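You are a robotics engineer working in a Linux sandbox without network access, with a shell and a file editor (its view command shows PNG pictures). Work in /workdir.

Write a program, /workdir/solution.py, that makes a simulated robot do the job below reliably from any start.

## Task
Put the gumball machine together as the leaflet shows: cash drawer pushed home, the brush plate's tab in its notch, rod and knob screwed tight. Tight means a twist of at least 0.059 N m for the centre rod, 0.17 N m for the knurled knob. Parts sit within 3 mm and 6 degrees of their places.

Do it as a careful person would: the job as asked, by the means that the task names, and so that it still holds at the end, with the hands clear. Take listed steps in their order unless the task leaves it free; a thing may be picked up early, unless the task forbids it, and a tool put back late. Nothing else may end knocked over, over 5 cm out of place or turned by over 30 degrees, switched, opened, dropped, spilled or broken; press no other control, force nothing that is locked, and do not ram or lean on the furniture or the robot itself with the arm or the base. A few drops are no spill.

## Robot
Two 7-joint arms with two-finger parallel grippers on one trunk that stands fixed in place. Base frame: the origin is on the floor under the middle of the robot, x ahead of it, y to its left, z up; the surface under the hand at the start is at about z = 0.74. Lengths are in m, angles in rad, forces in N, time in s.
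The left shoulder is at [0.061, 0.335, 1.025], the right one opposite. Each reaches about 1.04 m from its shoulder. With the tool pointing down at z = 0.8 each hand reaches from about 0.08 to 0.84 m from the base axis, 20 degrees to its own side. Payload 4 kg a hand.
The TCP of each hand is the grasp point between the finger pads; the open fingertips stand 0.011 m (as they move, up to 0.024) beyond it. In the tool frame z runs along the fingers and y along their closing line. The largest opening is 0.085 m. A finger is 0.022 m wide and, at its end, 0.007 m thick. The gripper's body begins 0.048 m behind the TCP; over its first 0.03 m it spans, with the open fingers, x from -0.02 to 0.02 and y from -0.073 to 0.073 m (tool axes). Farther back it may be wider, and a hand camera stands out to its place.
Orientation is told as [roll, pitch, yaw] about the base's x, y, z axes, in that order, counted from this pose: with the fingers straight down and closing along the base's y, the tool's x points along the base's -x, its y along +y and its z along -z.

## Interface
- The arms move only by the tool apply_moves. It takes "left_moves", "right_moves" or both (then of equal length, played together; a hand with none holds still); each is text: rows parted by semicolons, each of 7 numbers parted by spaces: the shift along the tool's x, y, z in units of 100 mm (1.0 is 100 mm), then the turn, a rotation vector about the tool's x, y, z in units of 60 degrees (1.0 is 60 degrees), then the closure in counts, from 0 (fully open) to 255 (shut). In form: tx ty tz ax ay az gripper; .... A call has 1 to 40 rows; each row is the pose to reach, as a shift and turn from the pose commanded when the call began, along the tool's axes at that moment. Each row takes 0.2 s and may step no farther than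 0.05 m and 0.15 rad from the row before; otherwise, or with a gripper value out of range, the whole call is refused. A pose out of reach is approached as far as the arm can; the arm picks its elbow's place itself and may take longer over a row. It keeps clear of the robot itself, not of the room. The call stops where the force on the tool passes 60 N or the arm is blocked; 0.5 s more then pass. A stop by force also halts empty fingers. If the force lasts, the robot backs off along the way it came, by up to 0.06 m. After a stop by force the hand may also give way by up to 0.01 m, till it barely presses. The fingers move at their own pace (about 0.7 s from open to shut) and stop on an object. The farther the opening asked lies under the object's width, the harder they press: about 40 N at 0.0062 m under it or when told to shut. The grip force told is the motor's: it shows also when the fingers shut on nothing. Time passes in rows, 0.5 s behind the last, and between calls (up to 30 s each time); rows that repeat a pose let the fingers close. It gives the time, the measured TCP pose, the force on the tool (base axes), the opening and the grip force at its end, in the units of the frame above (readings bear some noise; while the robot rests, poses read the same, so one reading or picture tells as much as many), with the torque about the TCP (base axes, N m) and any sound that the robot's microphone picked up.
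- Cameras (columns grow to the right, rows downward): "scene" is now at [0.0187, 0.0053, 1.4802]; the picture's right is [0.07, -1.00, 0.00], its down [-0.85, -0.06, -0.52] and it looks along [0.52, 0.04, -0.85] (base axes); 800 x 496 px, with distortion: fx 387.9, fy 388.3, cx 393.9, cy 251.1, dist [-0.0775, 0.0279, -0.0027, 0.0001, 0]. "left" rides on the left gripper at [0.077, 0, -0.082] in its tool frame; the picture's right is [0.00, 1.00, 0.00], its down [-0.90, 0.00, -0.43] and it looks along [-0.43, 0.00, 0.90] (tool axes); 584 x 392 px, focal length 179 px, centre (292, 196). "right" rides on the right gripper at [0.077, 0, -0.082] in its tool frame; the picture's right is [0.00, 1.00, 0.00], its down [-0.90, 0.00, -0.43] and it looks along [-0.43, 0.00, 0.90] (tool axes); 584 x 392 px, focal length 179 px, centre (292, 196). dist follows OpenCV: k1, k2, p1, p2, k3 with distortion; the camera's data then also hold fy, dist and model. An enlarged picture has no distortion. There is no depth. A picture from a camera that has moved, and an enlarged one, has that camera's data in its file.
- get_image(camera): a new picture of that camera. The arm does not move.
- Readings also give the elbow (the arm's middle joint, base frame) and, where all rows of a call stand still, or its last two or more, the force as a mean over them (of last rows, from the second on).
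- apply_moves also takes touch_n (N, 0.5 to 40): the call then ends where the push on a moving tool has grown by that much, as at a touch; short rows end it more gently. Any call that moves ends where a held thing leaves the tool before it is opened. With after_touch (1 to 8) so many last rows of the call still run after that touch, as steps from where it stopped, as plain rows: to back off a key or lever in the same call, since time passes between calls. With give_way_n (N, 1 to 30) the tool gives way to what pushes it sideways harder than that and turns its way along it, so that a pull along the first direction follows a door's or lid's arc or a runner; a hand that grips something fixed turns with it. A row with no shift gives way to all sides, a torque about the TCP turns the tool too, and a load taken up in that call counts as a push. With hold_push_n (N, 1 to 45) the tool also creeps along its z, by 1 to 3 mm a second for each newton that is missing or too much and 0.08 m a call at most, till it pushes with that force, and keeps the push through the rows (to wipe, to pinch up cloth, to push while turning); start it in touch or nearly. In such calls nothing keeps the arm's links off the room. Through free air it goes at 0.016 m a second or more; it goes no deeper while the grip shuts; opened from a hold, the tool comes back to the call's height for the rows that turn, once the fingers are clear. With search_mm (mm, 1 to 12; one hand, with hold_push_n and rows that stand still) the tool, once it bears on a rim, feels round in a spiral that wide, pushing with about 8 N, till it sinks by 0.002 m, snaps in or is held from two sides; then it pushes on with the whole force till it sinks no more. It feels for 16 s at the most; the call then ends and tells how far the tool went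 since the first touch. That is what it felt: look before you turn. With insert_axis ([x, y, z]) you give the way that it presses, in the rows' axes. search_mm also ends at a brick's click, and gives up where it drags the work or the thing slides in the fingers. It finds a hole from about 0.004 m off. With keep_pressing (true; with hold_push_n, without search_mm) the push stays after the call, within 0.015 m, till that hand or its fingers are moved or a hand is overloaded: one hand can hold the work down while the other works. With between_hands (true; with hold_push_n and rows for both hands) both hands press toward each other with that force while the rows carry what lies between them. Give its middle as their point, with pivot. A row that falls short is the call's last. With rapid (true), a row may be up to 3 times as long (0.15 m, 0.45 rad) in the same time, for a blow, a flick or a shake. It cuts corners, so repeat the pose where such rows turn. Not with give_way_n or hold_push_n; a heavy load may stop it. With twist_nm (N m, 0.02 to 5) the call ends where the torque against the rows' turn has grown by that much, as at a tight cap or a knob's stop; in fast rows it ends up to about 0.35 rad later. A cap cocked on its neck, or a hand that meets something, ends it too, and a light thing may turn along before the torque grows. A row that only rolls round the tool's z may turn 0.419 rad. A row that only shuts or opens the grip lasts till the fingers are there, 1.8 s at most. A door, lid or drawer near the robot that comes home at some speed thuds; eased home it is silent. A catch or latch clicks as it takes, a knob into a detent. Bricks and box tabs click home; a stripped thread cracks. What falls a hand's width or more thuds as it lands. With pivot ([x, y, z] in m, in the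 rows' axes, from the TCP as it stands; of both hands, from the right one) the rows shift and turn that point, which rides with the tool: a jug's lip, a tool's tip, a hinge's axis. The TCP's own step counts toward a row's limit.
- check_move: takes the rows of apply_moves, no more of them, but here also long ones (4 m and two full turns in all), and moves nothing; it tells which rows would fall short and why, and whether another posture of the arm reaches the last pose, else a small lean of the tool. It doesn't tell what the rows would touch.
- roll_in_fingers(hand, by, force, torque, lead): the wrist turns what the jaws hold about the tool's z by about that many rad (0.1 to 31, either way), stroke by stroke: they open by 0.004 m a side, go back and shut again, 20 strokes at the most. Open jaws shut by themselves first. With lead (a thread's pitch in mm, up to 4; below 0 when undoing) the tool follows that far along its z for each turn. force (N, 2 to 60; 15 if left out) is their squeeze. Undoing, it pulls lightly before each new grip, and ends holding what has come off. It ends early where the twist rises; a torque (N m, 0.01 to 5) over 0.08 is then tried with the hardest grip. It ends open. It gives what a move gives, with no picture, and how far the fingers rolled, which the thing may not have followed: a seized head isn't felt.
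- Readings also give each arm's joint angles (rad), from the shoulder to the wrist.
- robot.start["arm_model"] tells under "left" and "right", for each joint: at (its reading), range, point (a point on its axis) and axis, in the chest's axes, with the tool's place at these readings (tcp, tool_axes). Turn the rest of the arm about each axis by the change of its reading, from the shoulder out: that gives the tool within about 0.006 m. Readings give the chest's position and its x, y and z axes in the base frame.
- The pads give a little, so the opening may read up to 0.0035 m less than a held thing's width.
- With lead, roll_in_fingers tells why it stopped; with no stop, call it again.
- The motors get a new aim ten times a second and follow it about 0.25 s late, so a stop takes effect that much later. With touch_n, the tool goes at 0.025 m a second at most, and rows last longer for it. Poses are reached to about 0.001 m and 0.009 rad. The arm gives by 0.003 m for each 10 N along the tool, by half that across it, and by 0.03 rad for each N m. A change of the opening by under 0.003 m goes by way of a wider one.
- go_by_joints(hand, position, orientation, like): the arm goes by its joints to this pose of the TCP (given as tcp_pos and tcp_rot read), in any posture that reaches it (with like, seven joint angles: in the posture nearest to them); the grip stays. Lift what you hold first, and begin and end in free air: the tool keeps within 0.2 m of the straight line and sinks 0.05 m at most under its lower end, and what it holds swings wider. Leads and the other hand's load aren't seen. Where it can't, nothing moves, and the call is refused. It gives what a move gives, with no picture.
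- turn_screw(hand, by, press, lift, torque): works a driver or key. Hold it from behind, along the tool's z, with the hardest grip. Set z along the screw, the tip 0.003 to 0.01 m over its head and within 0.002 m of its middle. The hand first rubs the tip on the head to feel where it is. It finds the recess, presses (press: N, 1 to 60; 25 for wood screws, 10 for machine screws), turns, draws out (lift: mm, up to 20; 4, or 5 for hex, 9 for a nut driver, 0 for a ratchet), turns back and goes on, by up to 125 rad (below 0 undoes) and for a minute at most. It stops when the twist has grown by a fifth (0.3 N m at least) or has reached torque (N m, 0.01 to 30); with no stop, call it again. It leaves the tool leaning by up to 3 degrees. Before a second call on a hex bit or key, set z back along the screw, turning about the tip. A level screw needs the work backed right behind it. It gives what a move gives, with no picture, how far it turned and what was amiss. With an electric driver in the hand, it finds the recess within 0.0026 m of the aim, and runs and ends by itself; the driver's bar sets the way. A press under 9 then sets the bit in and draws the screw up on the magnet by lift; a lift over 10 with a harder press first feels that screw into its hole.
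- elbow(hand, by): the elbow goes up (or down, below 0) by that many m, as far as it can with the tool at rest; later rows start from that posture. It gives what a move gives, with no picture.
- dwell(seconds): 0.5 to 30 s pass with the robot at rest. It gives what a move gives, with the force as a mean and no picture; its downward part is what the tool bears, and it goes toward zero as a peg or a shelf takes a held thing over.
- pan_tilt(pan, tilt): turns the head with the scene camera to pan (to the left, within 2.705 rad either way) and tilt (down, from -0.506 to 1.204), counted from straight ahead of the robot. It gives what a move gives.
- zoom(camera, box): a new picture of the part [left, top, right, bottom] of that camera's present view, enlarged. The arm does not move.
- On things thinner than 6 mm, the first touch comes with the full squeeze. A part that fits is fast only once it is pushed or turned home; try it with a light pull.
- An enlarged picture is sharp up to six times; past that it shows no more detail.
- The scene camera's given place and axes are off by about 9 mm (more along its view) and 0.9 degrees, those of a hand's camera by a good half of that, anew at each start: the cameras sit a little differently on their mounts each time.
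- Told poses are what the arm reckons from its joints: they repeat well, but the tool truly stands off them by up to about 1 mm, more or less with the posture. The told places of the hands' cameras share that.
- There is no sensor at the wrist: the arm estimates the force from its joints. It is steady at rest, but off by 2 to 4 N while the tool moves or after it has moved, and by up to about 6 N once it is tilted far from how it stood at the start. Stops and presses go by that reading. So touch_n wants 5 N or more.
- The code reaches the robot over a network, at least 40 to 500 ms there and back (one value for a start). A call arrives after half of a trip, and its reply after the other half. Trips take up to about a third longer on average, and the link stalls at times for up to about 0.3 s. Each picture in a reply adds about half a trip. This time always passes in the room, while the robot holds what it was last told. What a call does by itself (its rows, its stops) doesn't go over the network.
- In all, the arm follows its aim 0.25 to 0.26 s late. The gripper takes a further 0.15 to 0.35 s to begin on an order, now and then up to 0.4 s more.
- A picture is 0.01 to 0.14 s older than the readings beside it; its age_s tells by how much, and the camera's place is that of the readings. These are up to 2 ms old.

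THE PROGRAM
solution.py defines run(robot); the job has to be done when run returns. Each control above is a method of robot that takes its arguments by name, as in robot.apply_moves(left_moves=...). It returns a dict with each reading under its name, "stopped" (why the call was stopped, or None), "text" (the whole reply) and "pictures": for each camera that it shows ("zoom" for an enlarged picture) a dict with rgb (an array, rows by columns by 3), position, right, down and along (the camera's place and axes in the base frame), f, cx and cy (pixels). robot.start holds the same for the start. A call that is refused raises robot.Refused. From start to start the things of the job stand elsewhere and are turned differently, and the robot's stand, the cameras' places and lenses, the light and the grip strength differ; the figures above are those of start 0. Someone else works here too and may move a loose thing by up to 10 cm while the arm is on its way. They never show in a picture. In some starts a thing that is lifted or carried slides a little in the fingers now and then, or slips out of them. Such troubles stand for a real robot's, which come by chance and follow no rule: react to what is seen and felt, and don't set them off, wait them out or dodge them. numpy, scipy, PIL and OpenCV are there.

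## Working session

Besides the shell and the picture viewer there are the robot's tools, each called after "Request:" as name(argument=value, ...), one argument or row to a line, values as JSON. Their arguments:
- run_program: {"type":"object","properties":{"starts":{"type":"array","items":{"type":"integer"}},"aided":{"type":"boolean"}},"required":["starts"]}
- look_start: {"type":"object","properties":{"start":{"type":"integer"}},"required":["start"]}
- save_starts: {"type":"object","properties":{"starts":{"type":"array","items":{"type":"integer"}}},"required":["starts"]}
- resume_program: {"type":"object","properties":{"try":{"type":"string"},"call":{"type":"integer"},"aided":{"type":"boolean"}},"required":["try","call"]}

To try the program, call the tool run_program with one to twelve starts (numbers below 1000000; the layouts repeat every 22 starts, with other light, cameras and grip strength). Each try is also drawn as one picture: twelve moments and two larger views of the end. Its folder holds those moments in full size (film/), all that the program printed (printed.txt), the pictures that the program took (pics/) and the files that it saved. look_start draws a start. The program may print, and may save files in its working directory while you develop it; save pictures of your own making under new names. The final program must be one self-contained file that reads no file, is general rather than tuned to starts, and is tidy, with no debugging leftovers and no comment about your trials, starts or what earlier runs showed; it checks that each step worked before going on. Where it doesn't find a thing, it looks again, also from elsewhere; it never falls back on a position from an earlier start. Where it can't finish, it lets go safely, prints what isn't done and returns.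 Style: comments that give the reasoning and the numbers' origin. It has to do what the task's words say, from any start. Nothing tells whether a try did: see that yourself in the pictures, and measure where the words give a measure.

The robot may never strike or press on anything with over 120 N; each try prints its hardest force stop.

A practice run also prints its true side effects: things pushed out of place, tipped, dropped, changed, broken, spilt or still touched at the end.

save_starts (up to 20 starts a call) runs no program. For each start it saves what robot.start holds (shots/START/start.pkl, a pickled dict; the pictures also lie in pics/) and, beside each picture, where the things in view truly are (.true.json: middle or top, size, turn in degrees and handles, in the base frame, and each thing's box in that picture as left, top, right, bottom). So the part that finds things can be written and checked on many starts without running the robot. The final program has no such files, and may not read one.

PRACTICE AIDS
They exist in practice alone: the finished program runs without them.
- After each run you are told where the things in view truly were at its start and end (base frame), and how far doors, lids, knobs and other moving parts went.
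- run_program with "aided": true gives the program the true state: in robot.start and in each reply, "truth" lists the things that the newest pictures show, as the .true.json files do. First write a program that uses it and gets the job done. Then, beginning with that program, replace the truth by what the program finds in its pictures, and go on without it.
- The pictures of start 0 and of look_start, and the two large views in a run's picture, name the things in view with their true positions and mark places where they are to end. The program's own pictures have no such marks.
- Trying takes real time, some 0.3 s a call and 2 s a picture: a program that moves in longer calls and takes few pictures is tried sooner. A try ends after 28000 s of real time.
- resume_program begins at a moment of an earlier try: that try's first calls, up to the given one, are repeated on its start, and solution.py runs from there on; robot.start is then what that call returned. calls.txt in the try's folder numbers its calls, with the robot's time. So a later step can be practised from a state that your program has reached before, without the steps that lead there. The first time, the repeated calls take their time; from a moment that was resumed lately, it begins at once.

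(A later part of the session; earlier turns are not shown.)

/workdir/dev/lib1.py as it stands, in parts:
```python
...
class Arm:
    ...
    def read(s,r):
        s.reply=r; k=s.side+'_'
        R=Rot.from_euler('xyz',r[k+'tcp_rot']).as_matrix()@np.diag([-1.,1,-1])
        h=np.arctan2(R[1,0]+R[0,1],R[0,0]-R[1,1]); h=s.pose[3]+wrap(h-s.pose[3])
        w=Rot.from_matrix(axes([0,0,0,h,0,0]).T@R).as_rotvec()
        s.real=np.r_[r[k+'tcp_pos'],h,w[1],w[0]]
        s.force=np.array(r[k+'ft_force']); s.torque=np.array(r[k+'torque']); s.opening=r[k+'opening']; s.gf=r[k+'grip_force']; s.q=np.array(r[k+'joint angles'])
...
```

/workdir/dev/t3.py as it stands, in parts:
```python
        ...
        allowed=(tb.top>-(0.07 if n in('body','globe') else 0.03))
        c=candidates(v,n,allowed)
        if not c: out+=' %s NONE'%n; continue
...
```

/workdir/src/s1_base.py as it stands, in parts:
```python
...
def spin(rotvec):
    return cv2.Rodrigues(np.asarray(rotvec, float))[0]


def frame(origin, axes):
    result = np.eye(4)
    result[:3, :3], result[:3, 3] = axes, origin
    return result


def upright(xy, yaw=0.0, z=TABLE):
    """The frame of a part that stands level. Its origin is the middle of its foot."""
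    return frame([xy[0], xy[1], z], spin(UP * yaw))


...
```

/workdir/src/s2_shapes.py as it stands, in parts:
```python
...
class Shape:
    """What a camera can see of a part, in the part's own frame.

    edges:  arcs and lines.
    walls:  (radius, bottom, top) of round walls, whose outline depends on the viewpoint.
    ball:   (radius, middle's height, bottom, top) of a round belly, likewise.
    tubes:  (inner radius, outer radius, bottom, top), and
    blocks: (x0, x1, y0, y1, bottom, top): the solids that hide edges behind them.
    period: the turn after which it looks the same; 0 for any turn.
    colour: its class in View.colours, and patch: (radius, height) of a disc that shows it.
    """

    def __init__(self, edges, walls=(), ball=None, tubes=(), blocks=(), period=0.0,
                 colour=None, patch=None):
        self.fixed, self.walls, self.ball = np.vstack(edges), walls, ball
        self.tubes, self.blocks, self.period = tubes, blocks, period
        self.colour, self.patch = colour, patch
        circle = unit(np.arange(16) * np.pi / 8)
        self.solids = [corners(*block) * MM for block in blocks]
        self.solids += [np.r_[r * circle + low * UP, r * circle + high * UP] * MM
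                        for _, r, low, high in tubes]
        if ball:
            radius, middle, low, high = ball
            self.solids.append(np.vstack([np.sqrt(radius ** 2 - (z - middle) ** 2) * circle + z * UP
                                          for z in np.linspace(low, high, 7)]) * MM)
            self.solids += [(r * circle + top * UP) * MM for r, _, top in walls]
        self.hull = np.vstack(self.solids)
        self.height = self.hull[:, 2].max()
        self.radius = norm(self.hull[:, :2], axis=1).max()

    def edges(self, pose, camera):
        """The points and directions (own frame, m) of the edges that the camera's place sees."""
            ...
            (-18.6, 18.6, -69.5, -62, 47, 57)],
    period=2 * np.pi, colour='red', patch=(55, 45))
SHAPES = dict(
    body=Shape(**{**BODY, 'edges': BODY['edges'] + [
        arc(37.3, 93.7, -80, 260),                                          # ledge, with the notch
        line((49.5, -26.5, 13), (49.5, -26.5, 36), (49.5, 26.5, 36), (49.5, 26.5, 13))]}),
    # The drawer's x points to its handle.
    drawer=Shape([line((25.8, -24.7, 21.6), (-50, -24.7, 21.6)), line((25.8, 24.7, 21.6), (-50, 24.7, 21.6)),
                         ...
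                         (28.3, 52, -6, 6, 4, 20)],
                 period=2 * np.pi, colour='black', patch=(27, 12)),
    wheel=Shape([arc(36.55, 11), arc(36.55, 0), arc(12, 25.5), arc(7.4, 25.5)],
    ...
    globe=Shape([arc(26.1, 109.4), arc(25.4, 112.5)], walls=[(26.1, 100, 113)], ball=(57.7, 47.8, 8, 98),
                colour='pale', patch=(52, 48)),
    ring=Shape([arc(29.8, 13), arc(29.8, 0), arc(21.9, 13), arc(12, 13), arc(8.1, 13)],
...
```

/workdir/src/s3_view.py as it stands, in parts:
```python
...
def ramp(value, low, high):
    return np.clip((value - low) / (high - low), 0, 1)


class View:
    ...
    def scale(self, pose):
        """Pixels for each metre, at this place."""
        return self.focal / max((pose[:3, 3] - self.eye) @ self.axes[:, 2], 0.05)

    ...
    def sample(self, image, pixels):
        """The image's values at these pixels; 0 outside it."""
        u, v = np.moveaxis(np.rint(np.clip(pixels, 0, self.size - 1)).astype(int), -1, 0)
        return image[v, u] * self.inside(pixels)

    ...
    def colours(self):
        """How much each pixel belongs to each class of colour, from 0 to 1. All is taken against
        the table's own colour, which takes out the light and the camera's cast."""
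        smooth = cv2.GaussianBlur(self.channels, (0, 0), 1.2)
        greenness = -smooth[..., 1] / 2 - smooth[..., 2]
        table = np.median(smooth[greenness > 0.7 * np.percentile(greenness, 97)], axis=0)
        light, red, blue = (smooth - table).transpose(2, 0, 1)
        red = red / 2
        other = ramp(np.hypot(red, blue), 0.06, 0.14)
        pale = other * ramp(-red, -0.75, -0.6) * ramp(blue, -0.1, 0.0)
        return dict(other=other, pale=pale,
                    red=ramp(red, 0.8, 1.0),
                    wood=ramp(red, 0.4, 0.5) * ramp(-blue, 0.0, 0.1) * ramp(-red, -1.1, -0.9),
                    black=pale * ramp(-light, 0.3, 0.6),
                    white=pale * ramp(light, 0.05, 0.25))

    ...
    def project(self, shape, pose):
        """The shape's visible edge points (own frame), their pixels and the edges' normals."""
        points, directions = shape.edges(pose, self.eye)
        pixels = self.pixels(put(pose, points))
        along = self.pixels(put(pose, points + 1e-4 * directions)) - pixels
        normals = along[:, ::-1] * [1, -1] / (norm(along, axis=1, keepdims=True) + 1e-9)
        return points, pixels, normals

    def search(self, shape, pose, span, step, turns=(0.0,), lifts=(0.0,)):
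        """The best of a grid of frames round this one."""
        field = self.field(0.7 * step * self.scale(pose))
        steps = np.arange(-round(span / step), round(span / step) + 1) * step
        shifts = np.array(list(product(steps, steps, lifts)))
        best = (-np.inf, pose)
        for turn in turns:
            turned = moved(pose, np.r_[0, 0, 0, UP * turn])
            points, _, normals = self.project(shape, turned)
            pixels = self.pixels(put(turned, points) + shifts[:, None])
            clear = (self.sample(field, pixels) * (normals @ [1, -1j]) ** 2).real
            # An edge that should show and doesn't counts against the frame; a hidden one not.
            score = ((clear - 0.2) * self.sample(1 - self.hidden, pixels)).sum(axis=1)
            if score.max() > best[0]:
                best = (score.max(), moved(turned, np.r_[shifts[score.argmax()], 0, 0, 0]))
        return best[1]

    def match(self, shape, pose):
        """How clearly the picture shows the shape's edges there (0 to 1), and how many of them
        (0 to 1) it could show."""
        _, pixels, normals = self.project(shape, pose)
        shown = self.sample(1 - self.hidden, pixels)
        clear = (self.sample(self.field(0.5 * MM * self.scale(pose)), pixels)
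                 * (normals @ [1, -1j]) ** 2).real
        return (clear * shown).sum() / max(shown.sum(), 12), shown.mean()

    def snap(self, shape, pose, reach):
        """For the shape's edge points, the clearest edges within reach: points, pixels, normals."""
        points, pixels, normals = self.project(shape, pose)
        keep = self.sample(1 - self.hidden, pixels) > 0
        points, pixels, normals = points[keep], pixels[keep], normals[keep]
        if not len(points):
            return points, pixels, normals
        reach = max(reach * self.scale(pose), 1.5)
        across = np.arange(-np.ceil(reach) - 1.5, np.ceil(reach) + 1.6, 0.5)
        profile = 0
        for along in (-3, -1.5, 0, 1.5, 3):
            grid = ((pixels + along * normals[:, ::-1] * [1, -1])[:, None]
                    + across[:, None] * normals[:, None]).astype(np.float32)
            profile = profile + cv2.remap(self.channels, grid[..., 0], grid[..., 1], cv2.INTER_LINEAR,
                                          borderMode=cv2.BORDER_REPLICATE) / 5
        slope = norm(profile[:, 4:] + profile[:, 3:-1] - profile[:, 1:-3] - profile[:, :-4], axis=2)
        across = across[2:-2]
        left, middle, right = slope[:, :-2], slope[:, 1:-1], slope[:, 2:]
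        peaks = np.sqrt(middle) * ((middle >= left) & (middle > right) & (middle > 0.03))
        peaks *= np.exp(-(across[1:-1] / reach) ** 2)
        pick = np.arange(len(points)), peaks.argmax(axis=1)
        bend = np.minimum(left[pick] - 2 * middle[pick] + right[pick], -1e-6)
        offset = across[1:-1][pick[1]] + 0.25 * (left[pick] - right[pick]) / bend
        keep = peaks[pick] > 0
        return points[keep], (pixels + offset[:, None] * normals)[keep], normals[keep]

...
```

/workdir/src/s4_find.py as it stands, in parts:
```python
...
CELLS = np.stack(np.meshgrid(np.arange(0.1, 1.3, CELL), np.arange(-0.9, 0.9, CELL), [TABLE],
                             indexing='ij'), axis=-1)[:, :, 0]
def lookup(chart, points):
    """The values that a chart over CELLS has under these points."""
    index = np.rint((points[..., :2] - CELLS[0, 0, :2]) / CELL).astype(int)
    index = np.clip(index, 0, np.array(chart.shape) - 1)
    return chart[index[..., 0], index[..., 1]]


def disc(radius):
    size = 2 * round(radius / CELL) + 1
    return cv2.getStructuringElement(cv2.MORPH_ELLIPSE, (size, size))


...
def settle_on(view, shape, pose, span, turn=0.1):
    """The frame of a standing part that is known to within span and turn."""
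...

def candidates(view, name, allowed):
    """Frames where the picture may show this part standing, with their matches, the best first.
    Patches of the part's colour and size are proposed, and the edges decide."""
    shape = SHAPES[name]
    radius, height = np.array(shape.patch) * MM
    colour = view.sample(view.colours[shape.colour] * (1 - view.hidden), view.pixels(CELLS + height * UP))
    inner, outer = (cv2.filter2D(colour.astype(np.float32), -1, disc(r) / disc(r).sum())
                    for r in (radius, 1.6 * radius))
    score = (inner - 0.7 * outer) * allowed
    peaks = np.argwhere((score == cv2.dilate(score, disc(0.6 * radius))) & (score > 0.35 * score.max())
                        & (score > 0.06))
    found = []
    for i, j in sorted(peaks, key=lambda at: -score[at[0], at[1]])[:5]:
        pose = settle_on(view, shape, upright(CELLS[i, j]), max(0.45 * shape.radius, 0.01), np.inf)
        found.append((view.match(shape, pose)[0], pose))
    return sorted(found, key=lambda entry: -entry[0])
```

View /workdir/pics/m1.png

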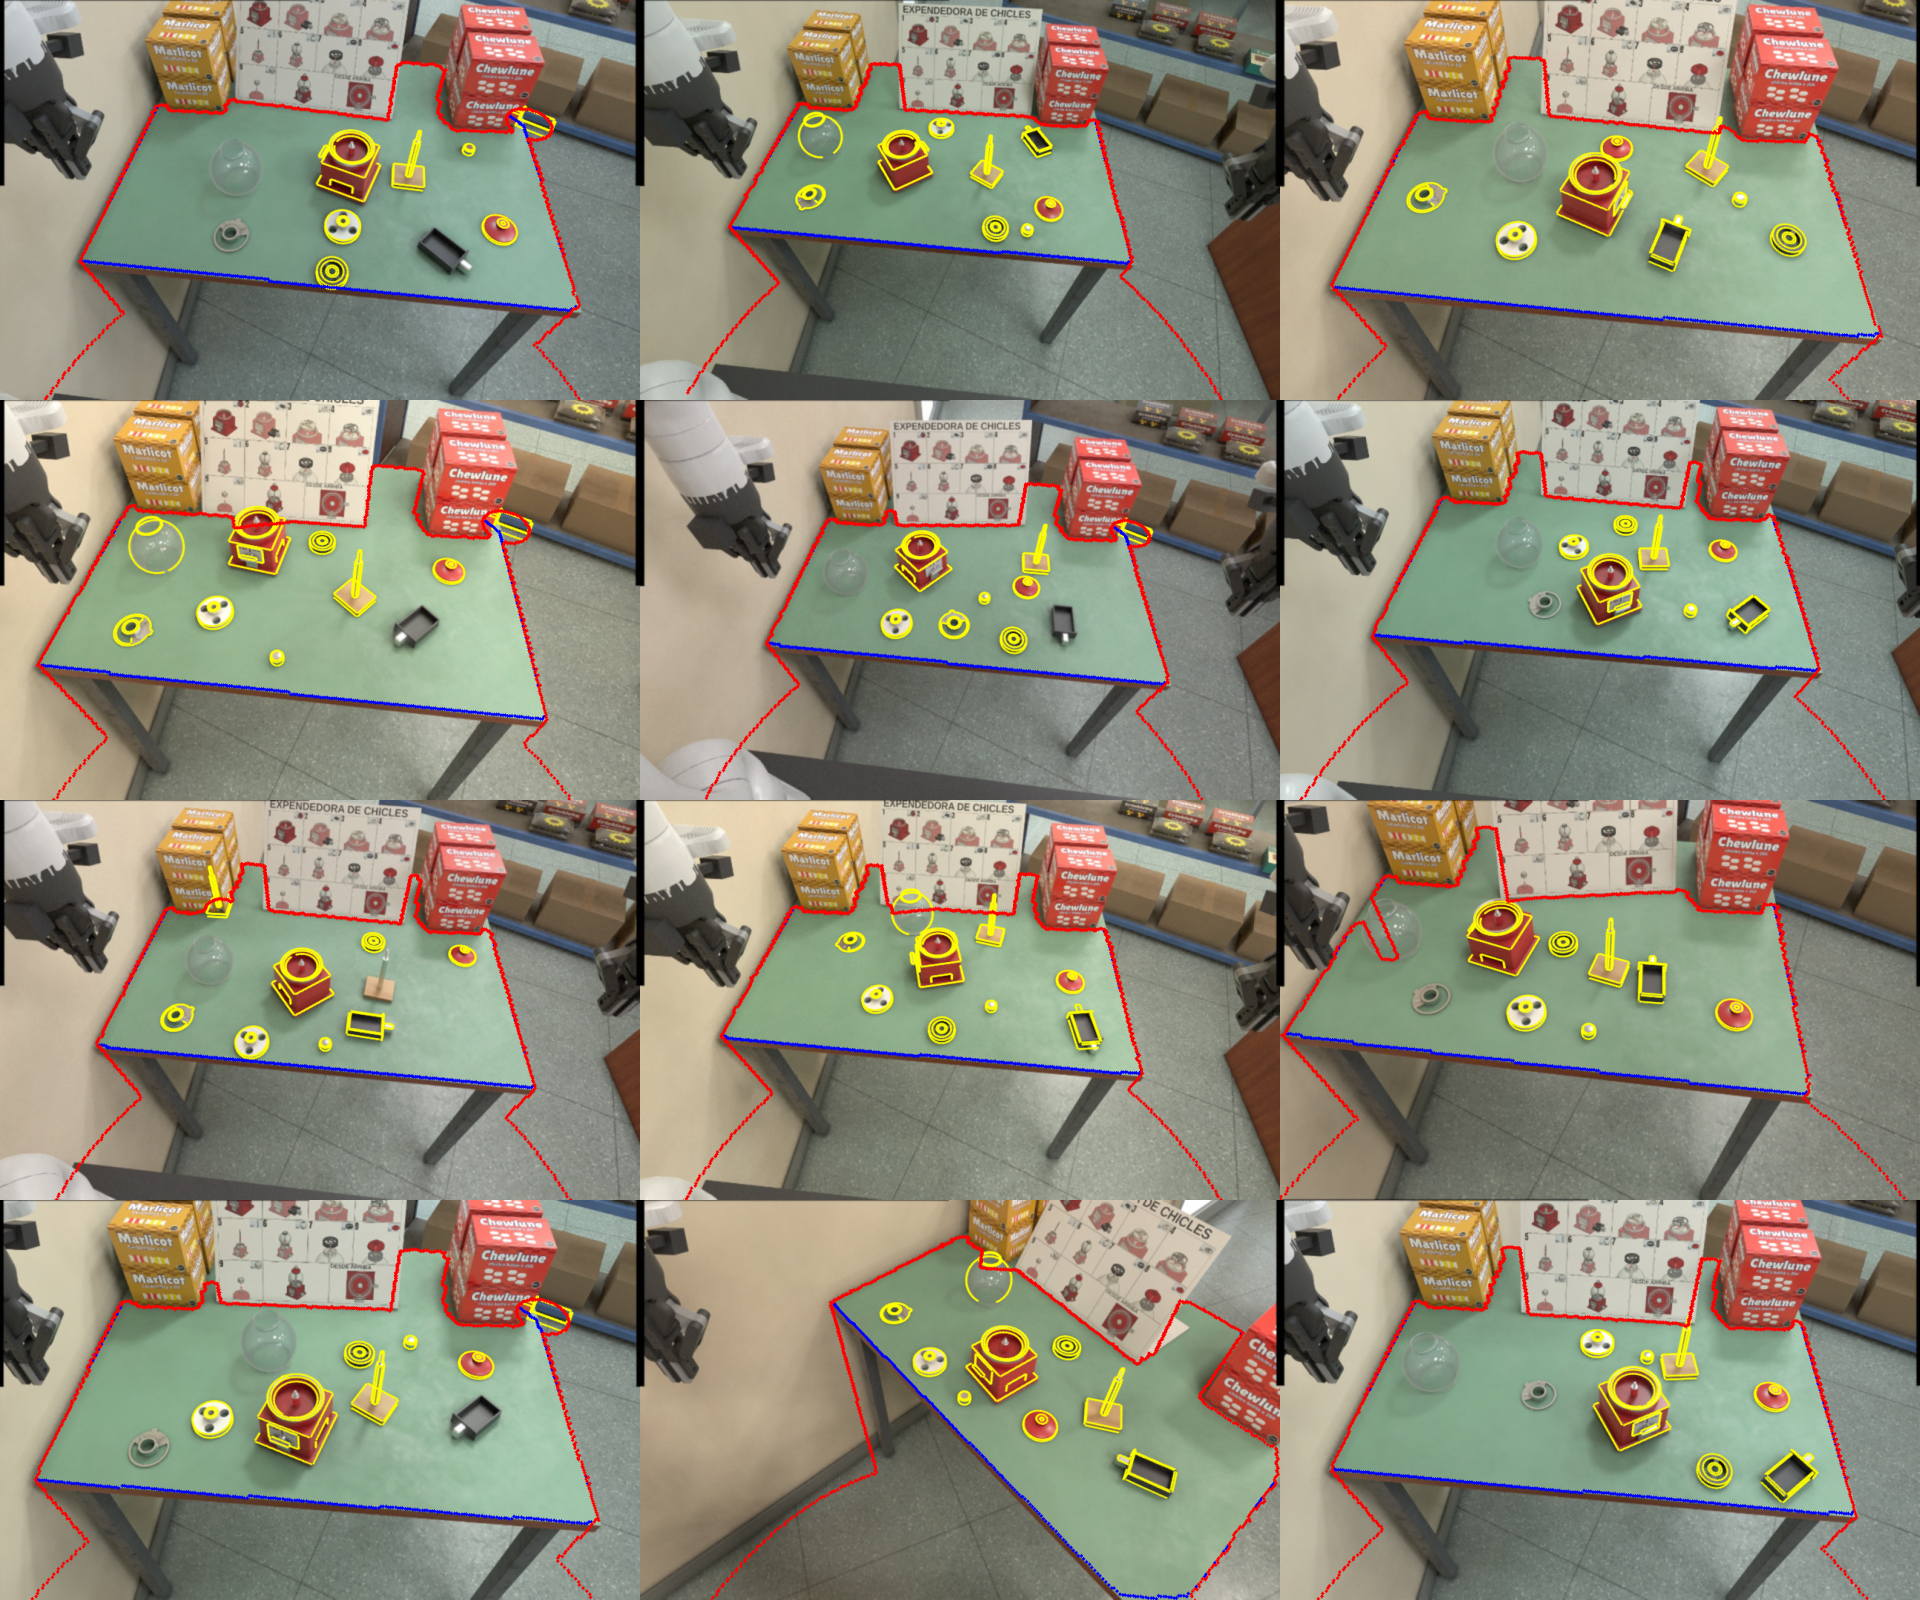

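```bash
cd /workdir/src; python3 - <<'E'
s=open('s4_find.py').read()
a=s.index('def candidates'); 
s=s[:a]+'''def best_twin(views, shape, pose):
    """Of the turns that look nearly alike, the one for which the pictures show the most edges."""
    count, middle = shape.twins
    about = frame([middle * MM, 0, 0], np.eye(3))
    twins = [pose @ about @ frame([0, 0, 0], spin(UP * 2 * np.pi * i / count)) @ np.linalg.inv(about)
             for i in range(count)]
    return max(twins, key=lambda twin: sum(view.evidence(shape, twin) for view in views))


def candidates(view, name, table):
    """Frames where the picture may show this part standing, with their matches, the best first.
    Patches of the part's colour and size are proposed, and the edges decide."""
    shape = SHAPES[name]
    radius, height = np.array(shape.patch) * MM
    raised = CELLS + height * UP
    behind = view.eye + (raised - view.eye) * (view.eye[2] - TABLE) / (view.eye[2] - TABLE - height)
    colour = view.sample(view.colours[shape.colour] * (1 - view.hidden), view.pixels(raised))
    colour = (colour * (lookup(table, behind) > 0.006)).astype(np.float32)
    inner, outer = (cv2.filter2D(colour, -1, disc(r) / disc(r).sum()) for r in (radius, 1.6 * radius))
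    score = cv2.GaussianBlur(inner - 0.6 * outer, (0, 0), 1)
    peaks = np.argwhere((score == cv2.dilate(score, disc(0.7 * radius)))
                        & (score > max(0.3 * score.max(), 0.05)))
    found = []
    for i, j in sorted(peaks, key=lambda at: -score[at[0], at[1]])[:3 if shape.period else 7]:
        pose = settle_on(view, shape, upright(CELLS[i, j]), max(0.45 * shape.radius, 0.01), np.inf)
        if shape.twins[0] > 1:
            pose = settle_on(view, shape, best_twin([view], shape, pose), 0.005)
        found.append((view.match(shape, pose)[0], pose))
    return sorted(found, key=lambda entry: -entry[0])

'''
open('s4_find.py','w').write(s)
s=open('s3_view.py').read()
s=s.replace("return dict(other=other, pale=pale,","return dict(other=other, pale=pale, glass=ramp(red + blue, 0.03, 0.12),")
a=s.index('    def match(');b=s.index('    def snap(')
s=s[:a]+'''    def clearness(self, shape, pose):
        """For each edge point of the shape: how clear its edge is, and whether it is in sight."""
        _, pixels, normals = self.project(shape, pose)
        shown = self.sample(1 - self.hidden, pixels)
        field = self.field(0.5 * MM * self.scale(pose))
        return (self.sample(field, pixels) * (normals @ [1, -1j]) ** 2).real * shown, shown

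    def match(self, shape, pose):
        """How clearly the picture shows the shape's edges there, and what share of them it could
        show; both from 0 to 1."""
        clear, shown = self.clearness(shape, pose)
        return clear.sum() / max(shown.sum(), 12), shown.mean()

    def evidence(self, shape, pose):
        """An edge that shows speaks for the frame, one that should and doesn't against it."""
        clear, shown = self.clearness(shape, pose)
        return (clear - 0.25 * shown).sum()

'''+s[b:]
s=s.replace("            # An edge that should show and doesn't counts against the frame; a hidden one not.\n","")
open('s3_view.py','w').write(s)
s=open('s2_shapes.py').read()
s=s.replace("colour=None, patch=None):","twins=(1, 0), colour=None, patch=None):").replace("self.colour, self.patch = colour, patch","self.twins, self.colour, self.patch = twins, colour, patch")
s=s.replace("    colour: its class","    twins:  in how many turns it looks nearly the same, and about which x.\n    colour: its class")
s=s.replace("period=2 * np.pi, colour='red'","period=2 * np.pi, twins=(4, 0), colour='red'").replace("period=2 * np.pi, colour='black'","period=2 * np.pi, twins=(2, -12), colour='black'").replace("colour='pale', patch=(52, 48)","colour='glass', patch=(52, 48)")
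open('s2_shapes.py','w').write(s)
E
cd ../dev; sed -i "s/c=candidates(v,n,allowed)/c=candidates(v,n,tb.top)/; s/e>30/e>38/" t3.py; python3 t3.py 0.6
```

```text
0 5.4s  body 0.44/0.13 Y87 block 0.80/0.00 lid 0.69/0.00 wheel 0.66/0.13 drawer 0.58/0.58 ring 0.71/0.00 plate 0.73/0.14 globe 0.44/0.11 knob 0.48/0.20
1 5.1s  body 0.56/0.11 Y90 block 0.76/0.00 lid 0.77/0.00 wheel 0.59/0.00 drawer 0.63/0.63 ring 0.66/0.00 plate 0.60/0.14 globe 0.36/0.06 knob 0.35/0.33
2 3.4s  body 0.65/0.00 Y90 block 0.78/0.00 lid 0.61/0.00 wheel 0.72/0.14 drawer 0.58/0.58 ring 0.66/0.00 plate 0.68/0.13 globe 0.47/0.16 knob 0.50/0.22
3 5.1s  body 0.12/0.12 E434 Y141 block 0.80/0.00 lid 0.69/0.21 wheel 0.71/0.00 drawer 0.52/0.52 ring 0.65/0.00 plate 0.77/0.16 globe 0.51/0.14 knob 0.52/0.26
4 5.2s  body 0.56/0.37 block 0.79/0.00 lid 0.70/0.00 wheel 0.69/0.53 drawer 0.55/0.55 ring 0.61/0.00 plate 0.61/0.15 globe 0.48/0.17 knob 0.49/0.23
5 6.2s  body 0.52/0.52 block 0.83/0.00 lid 0.71/0.00 wheel 0.63/0.13 drawer 0.61/0.60 ring 0.61/0.00 plate 0.68/0.14 globe 0.42/0.14 knob 0.41/0.23
6 5.4s  body 0.54/0.13 block 0.80/0.00 lid 0.62/0.00 wheel 0.69/0.00 drawer 0.60/0.21 ring 0.64/0.00 plate 0.65/0.14 globe 0.42/0.10 knob 0.48/0.22
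7 5.9s  body 0.50/0.10 block 0.83/0.00 lid 0.73/0.00 wheel 0.70/0.18 drawer 0.52/0.51 ring 0.69/0.00 plate 0.56/0.20 globe 0.15/0.10 E330 knob 0.47/0.22
8 6.0s  body 0.52/0.10 block 0.80/0.00 lid 0.75/0.00 wheel 0.66/0.00 drawer 0.60/0.39 ring 0.69/0.00 plate 0.69/0.15 globe 0.44/0.15 knob 0.52/0.16
9 5.8s  body 0.61/0.10 block 0.83/0.00 lid 0.73/0.00 wheel 0.75/0.00 drawer 0.56/0.56 ring 0.67/0.00 plate 0.75/0.14 globe 0.48/0.13 knob 0.48/0.21
10 4.6s  body 0.55/0.09 block 0.79/0.00 lid 0.72/0.00 wheel 0.69/0.12 drawer 0.53/0.53 ring 0.69/0.00 plate 0.58/0.16 globe 0.29/0.12 knob 0.62/0.14
11 5.3s  body 0.63/0.10 block 0.83/0.00 lid 0.70/0.00 wheel 0.70/0.00 drawer 0.61/0.61 ring 0.68/0.00 plate 0.76/0.15 globe 0.54/0.09 knob 0.47/0.26
```

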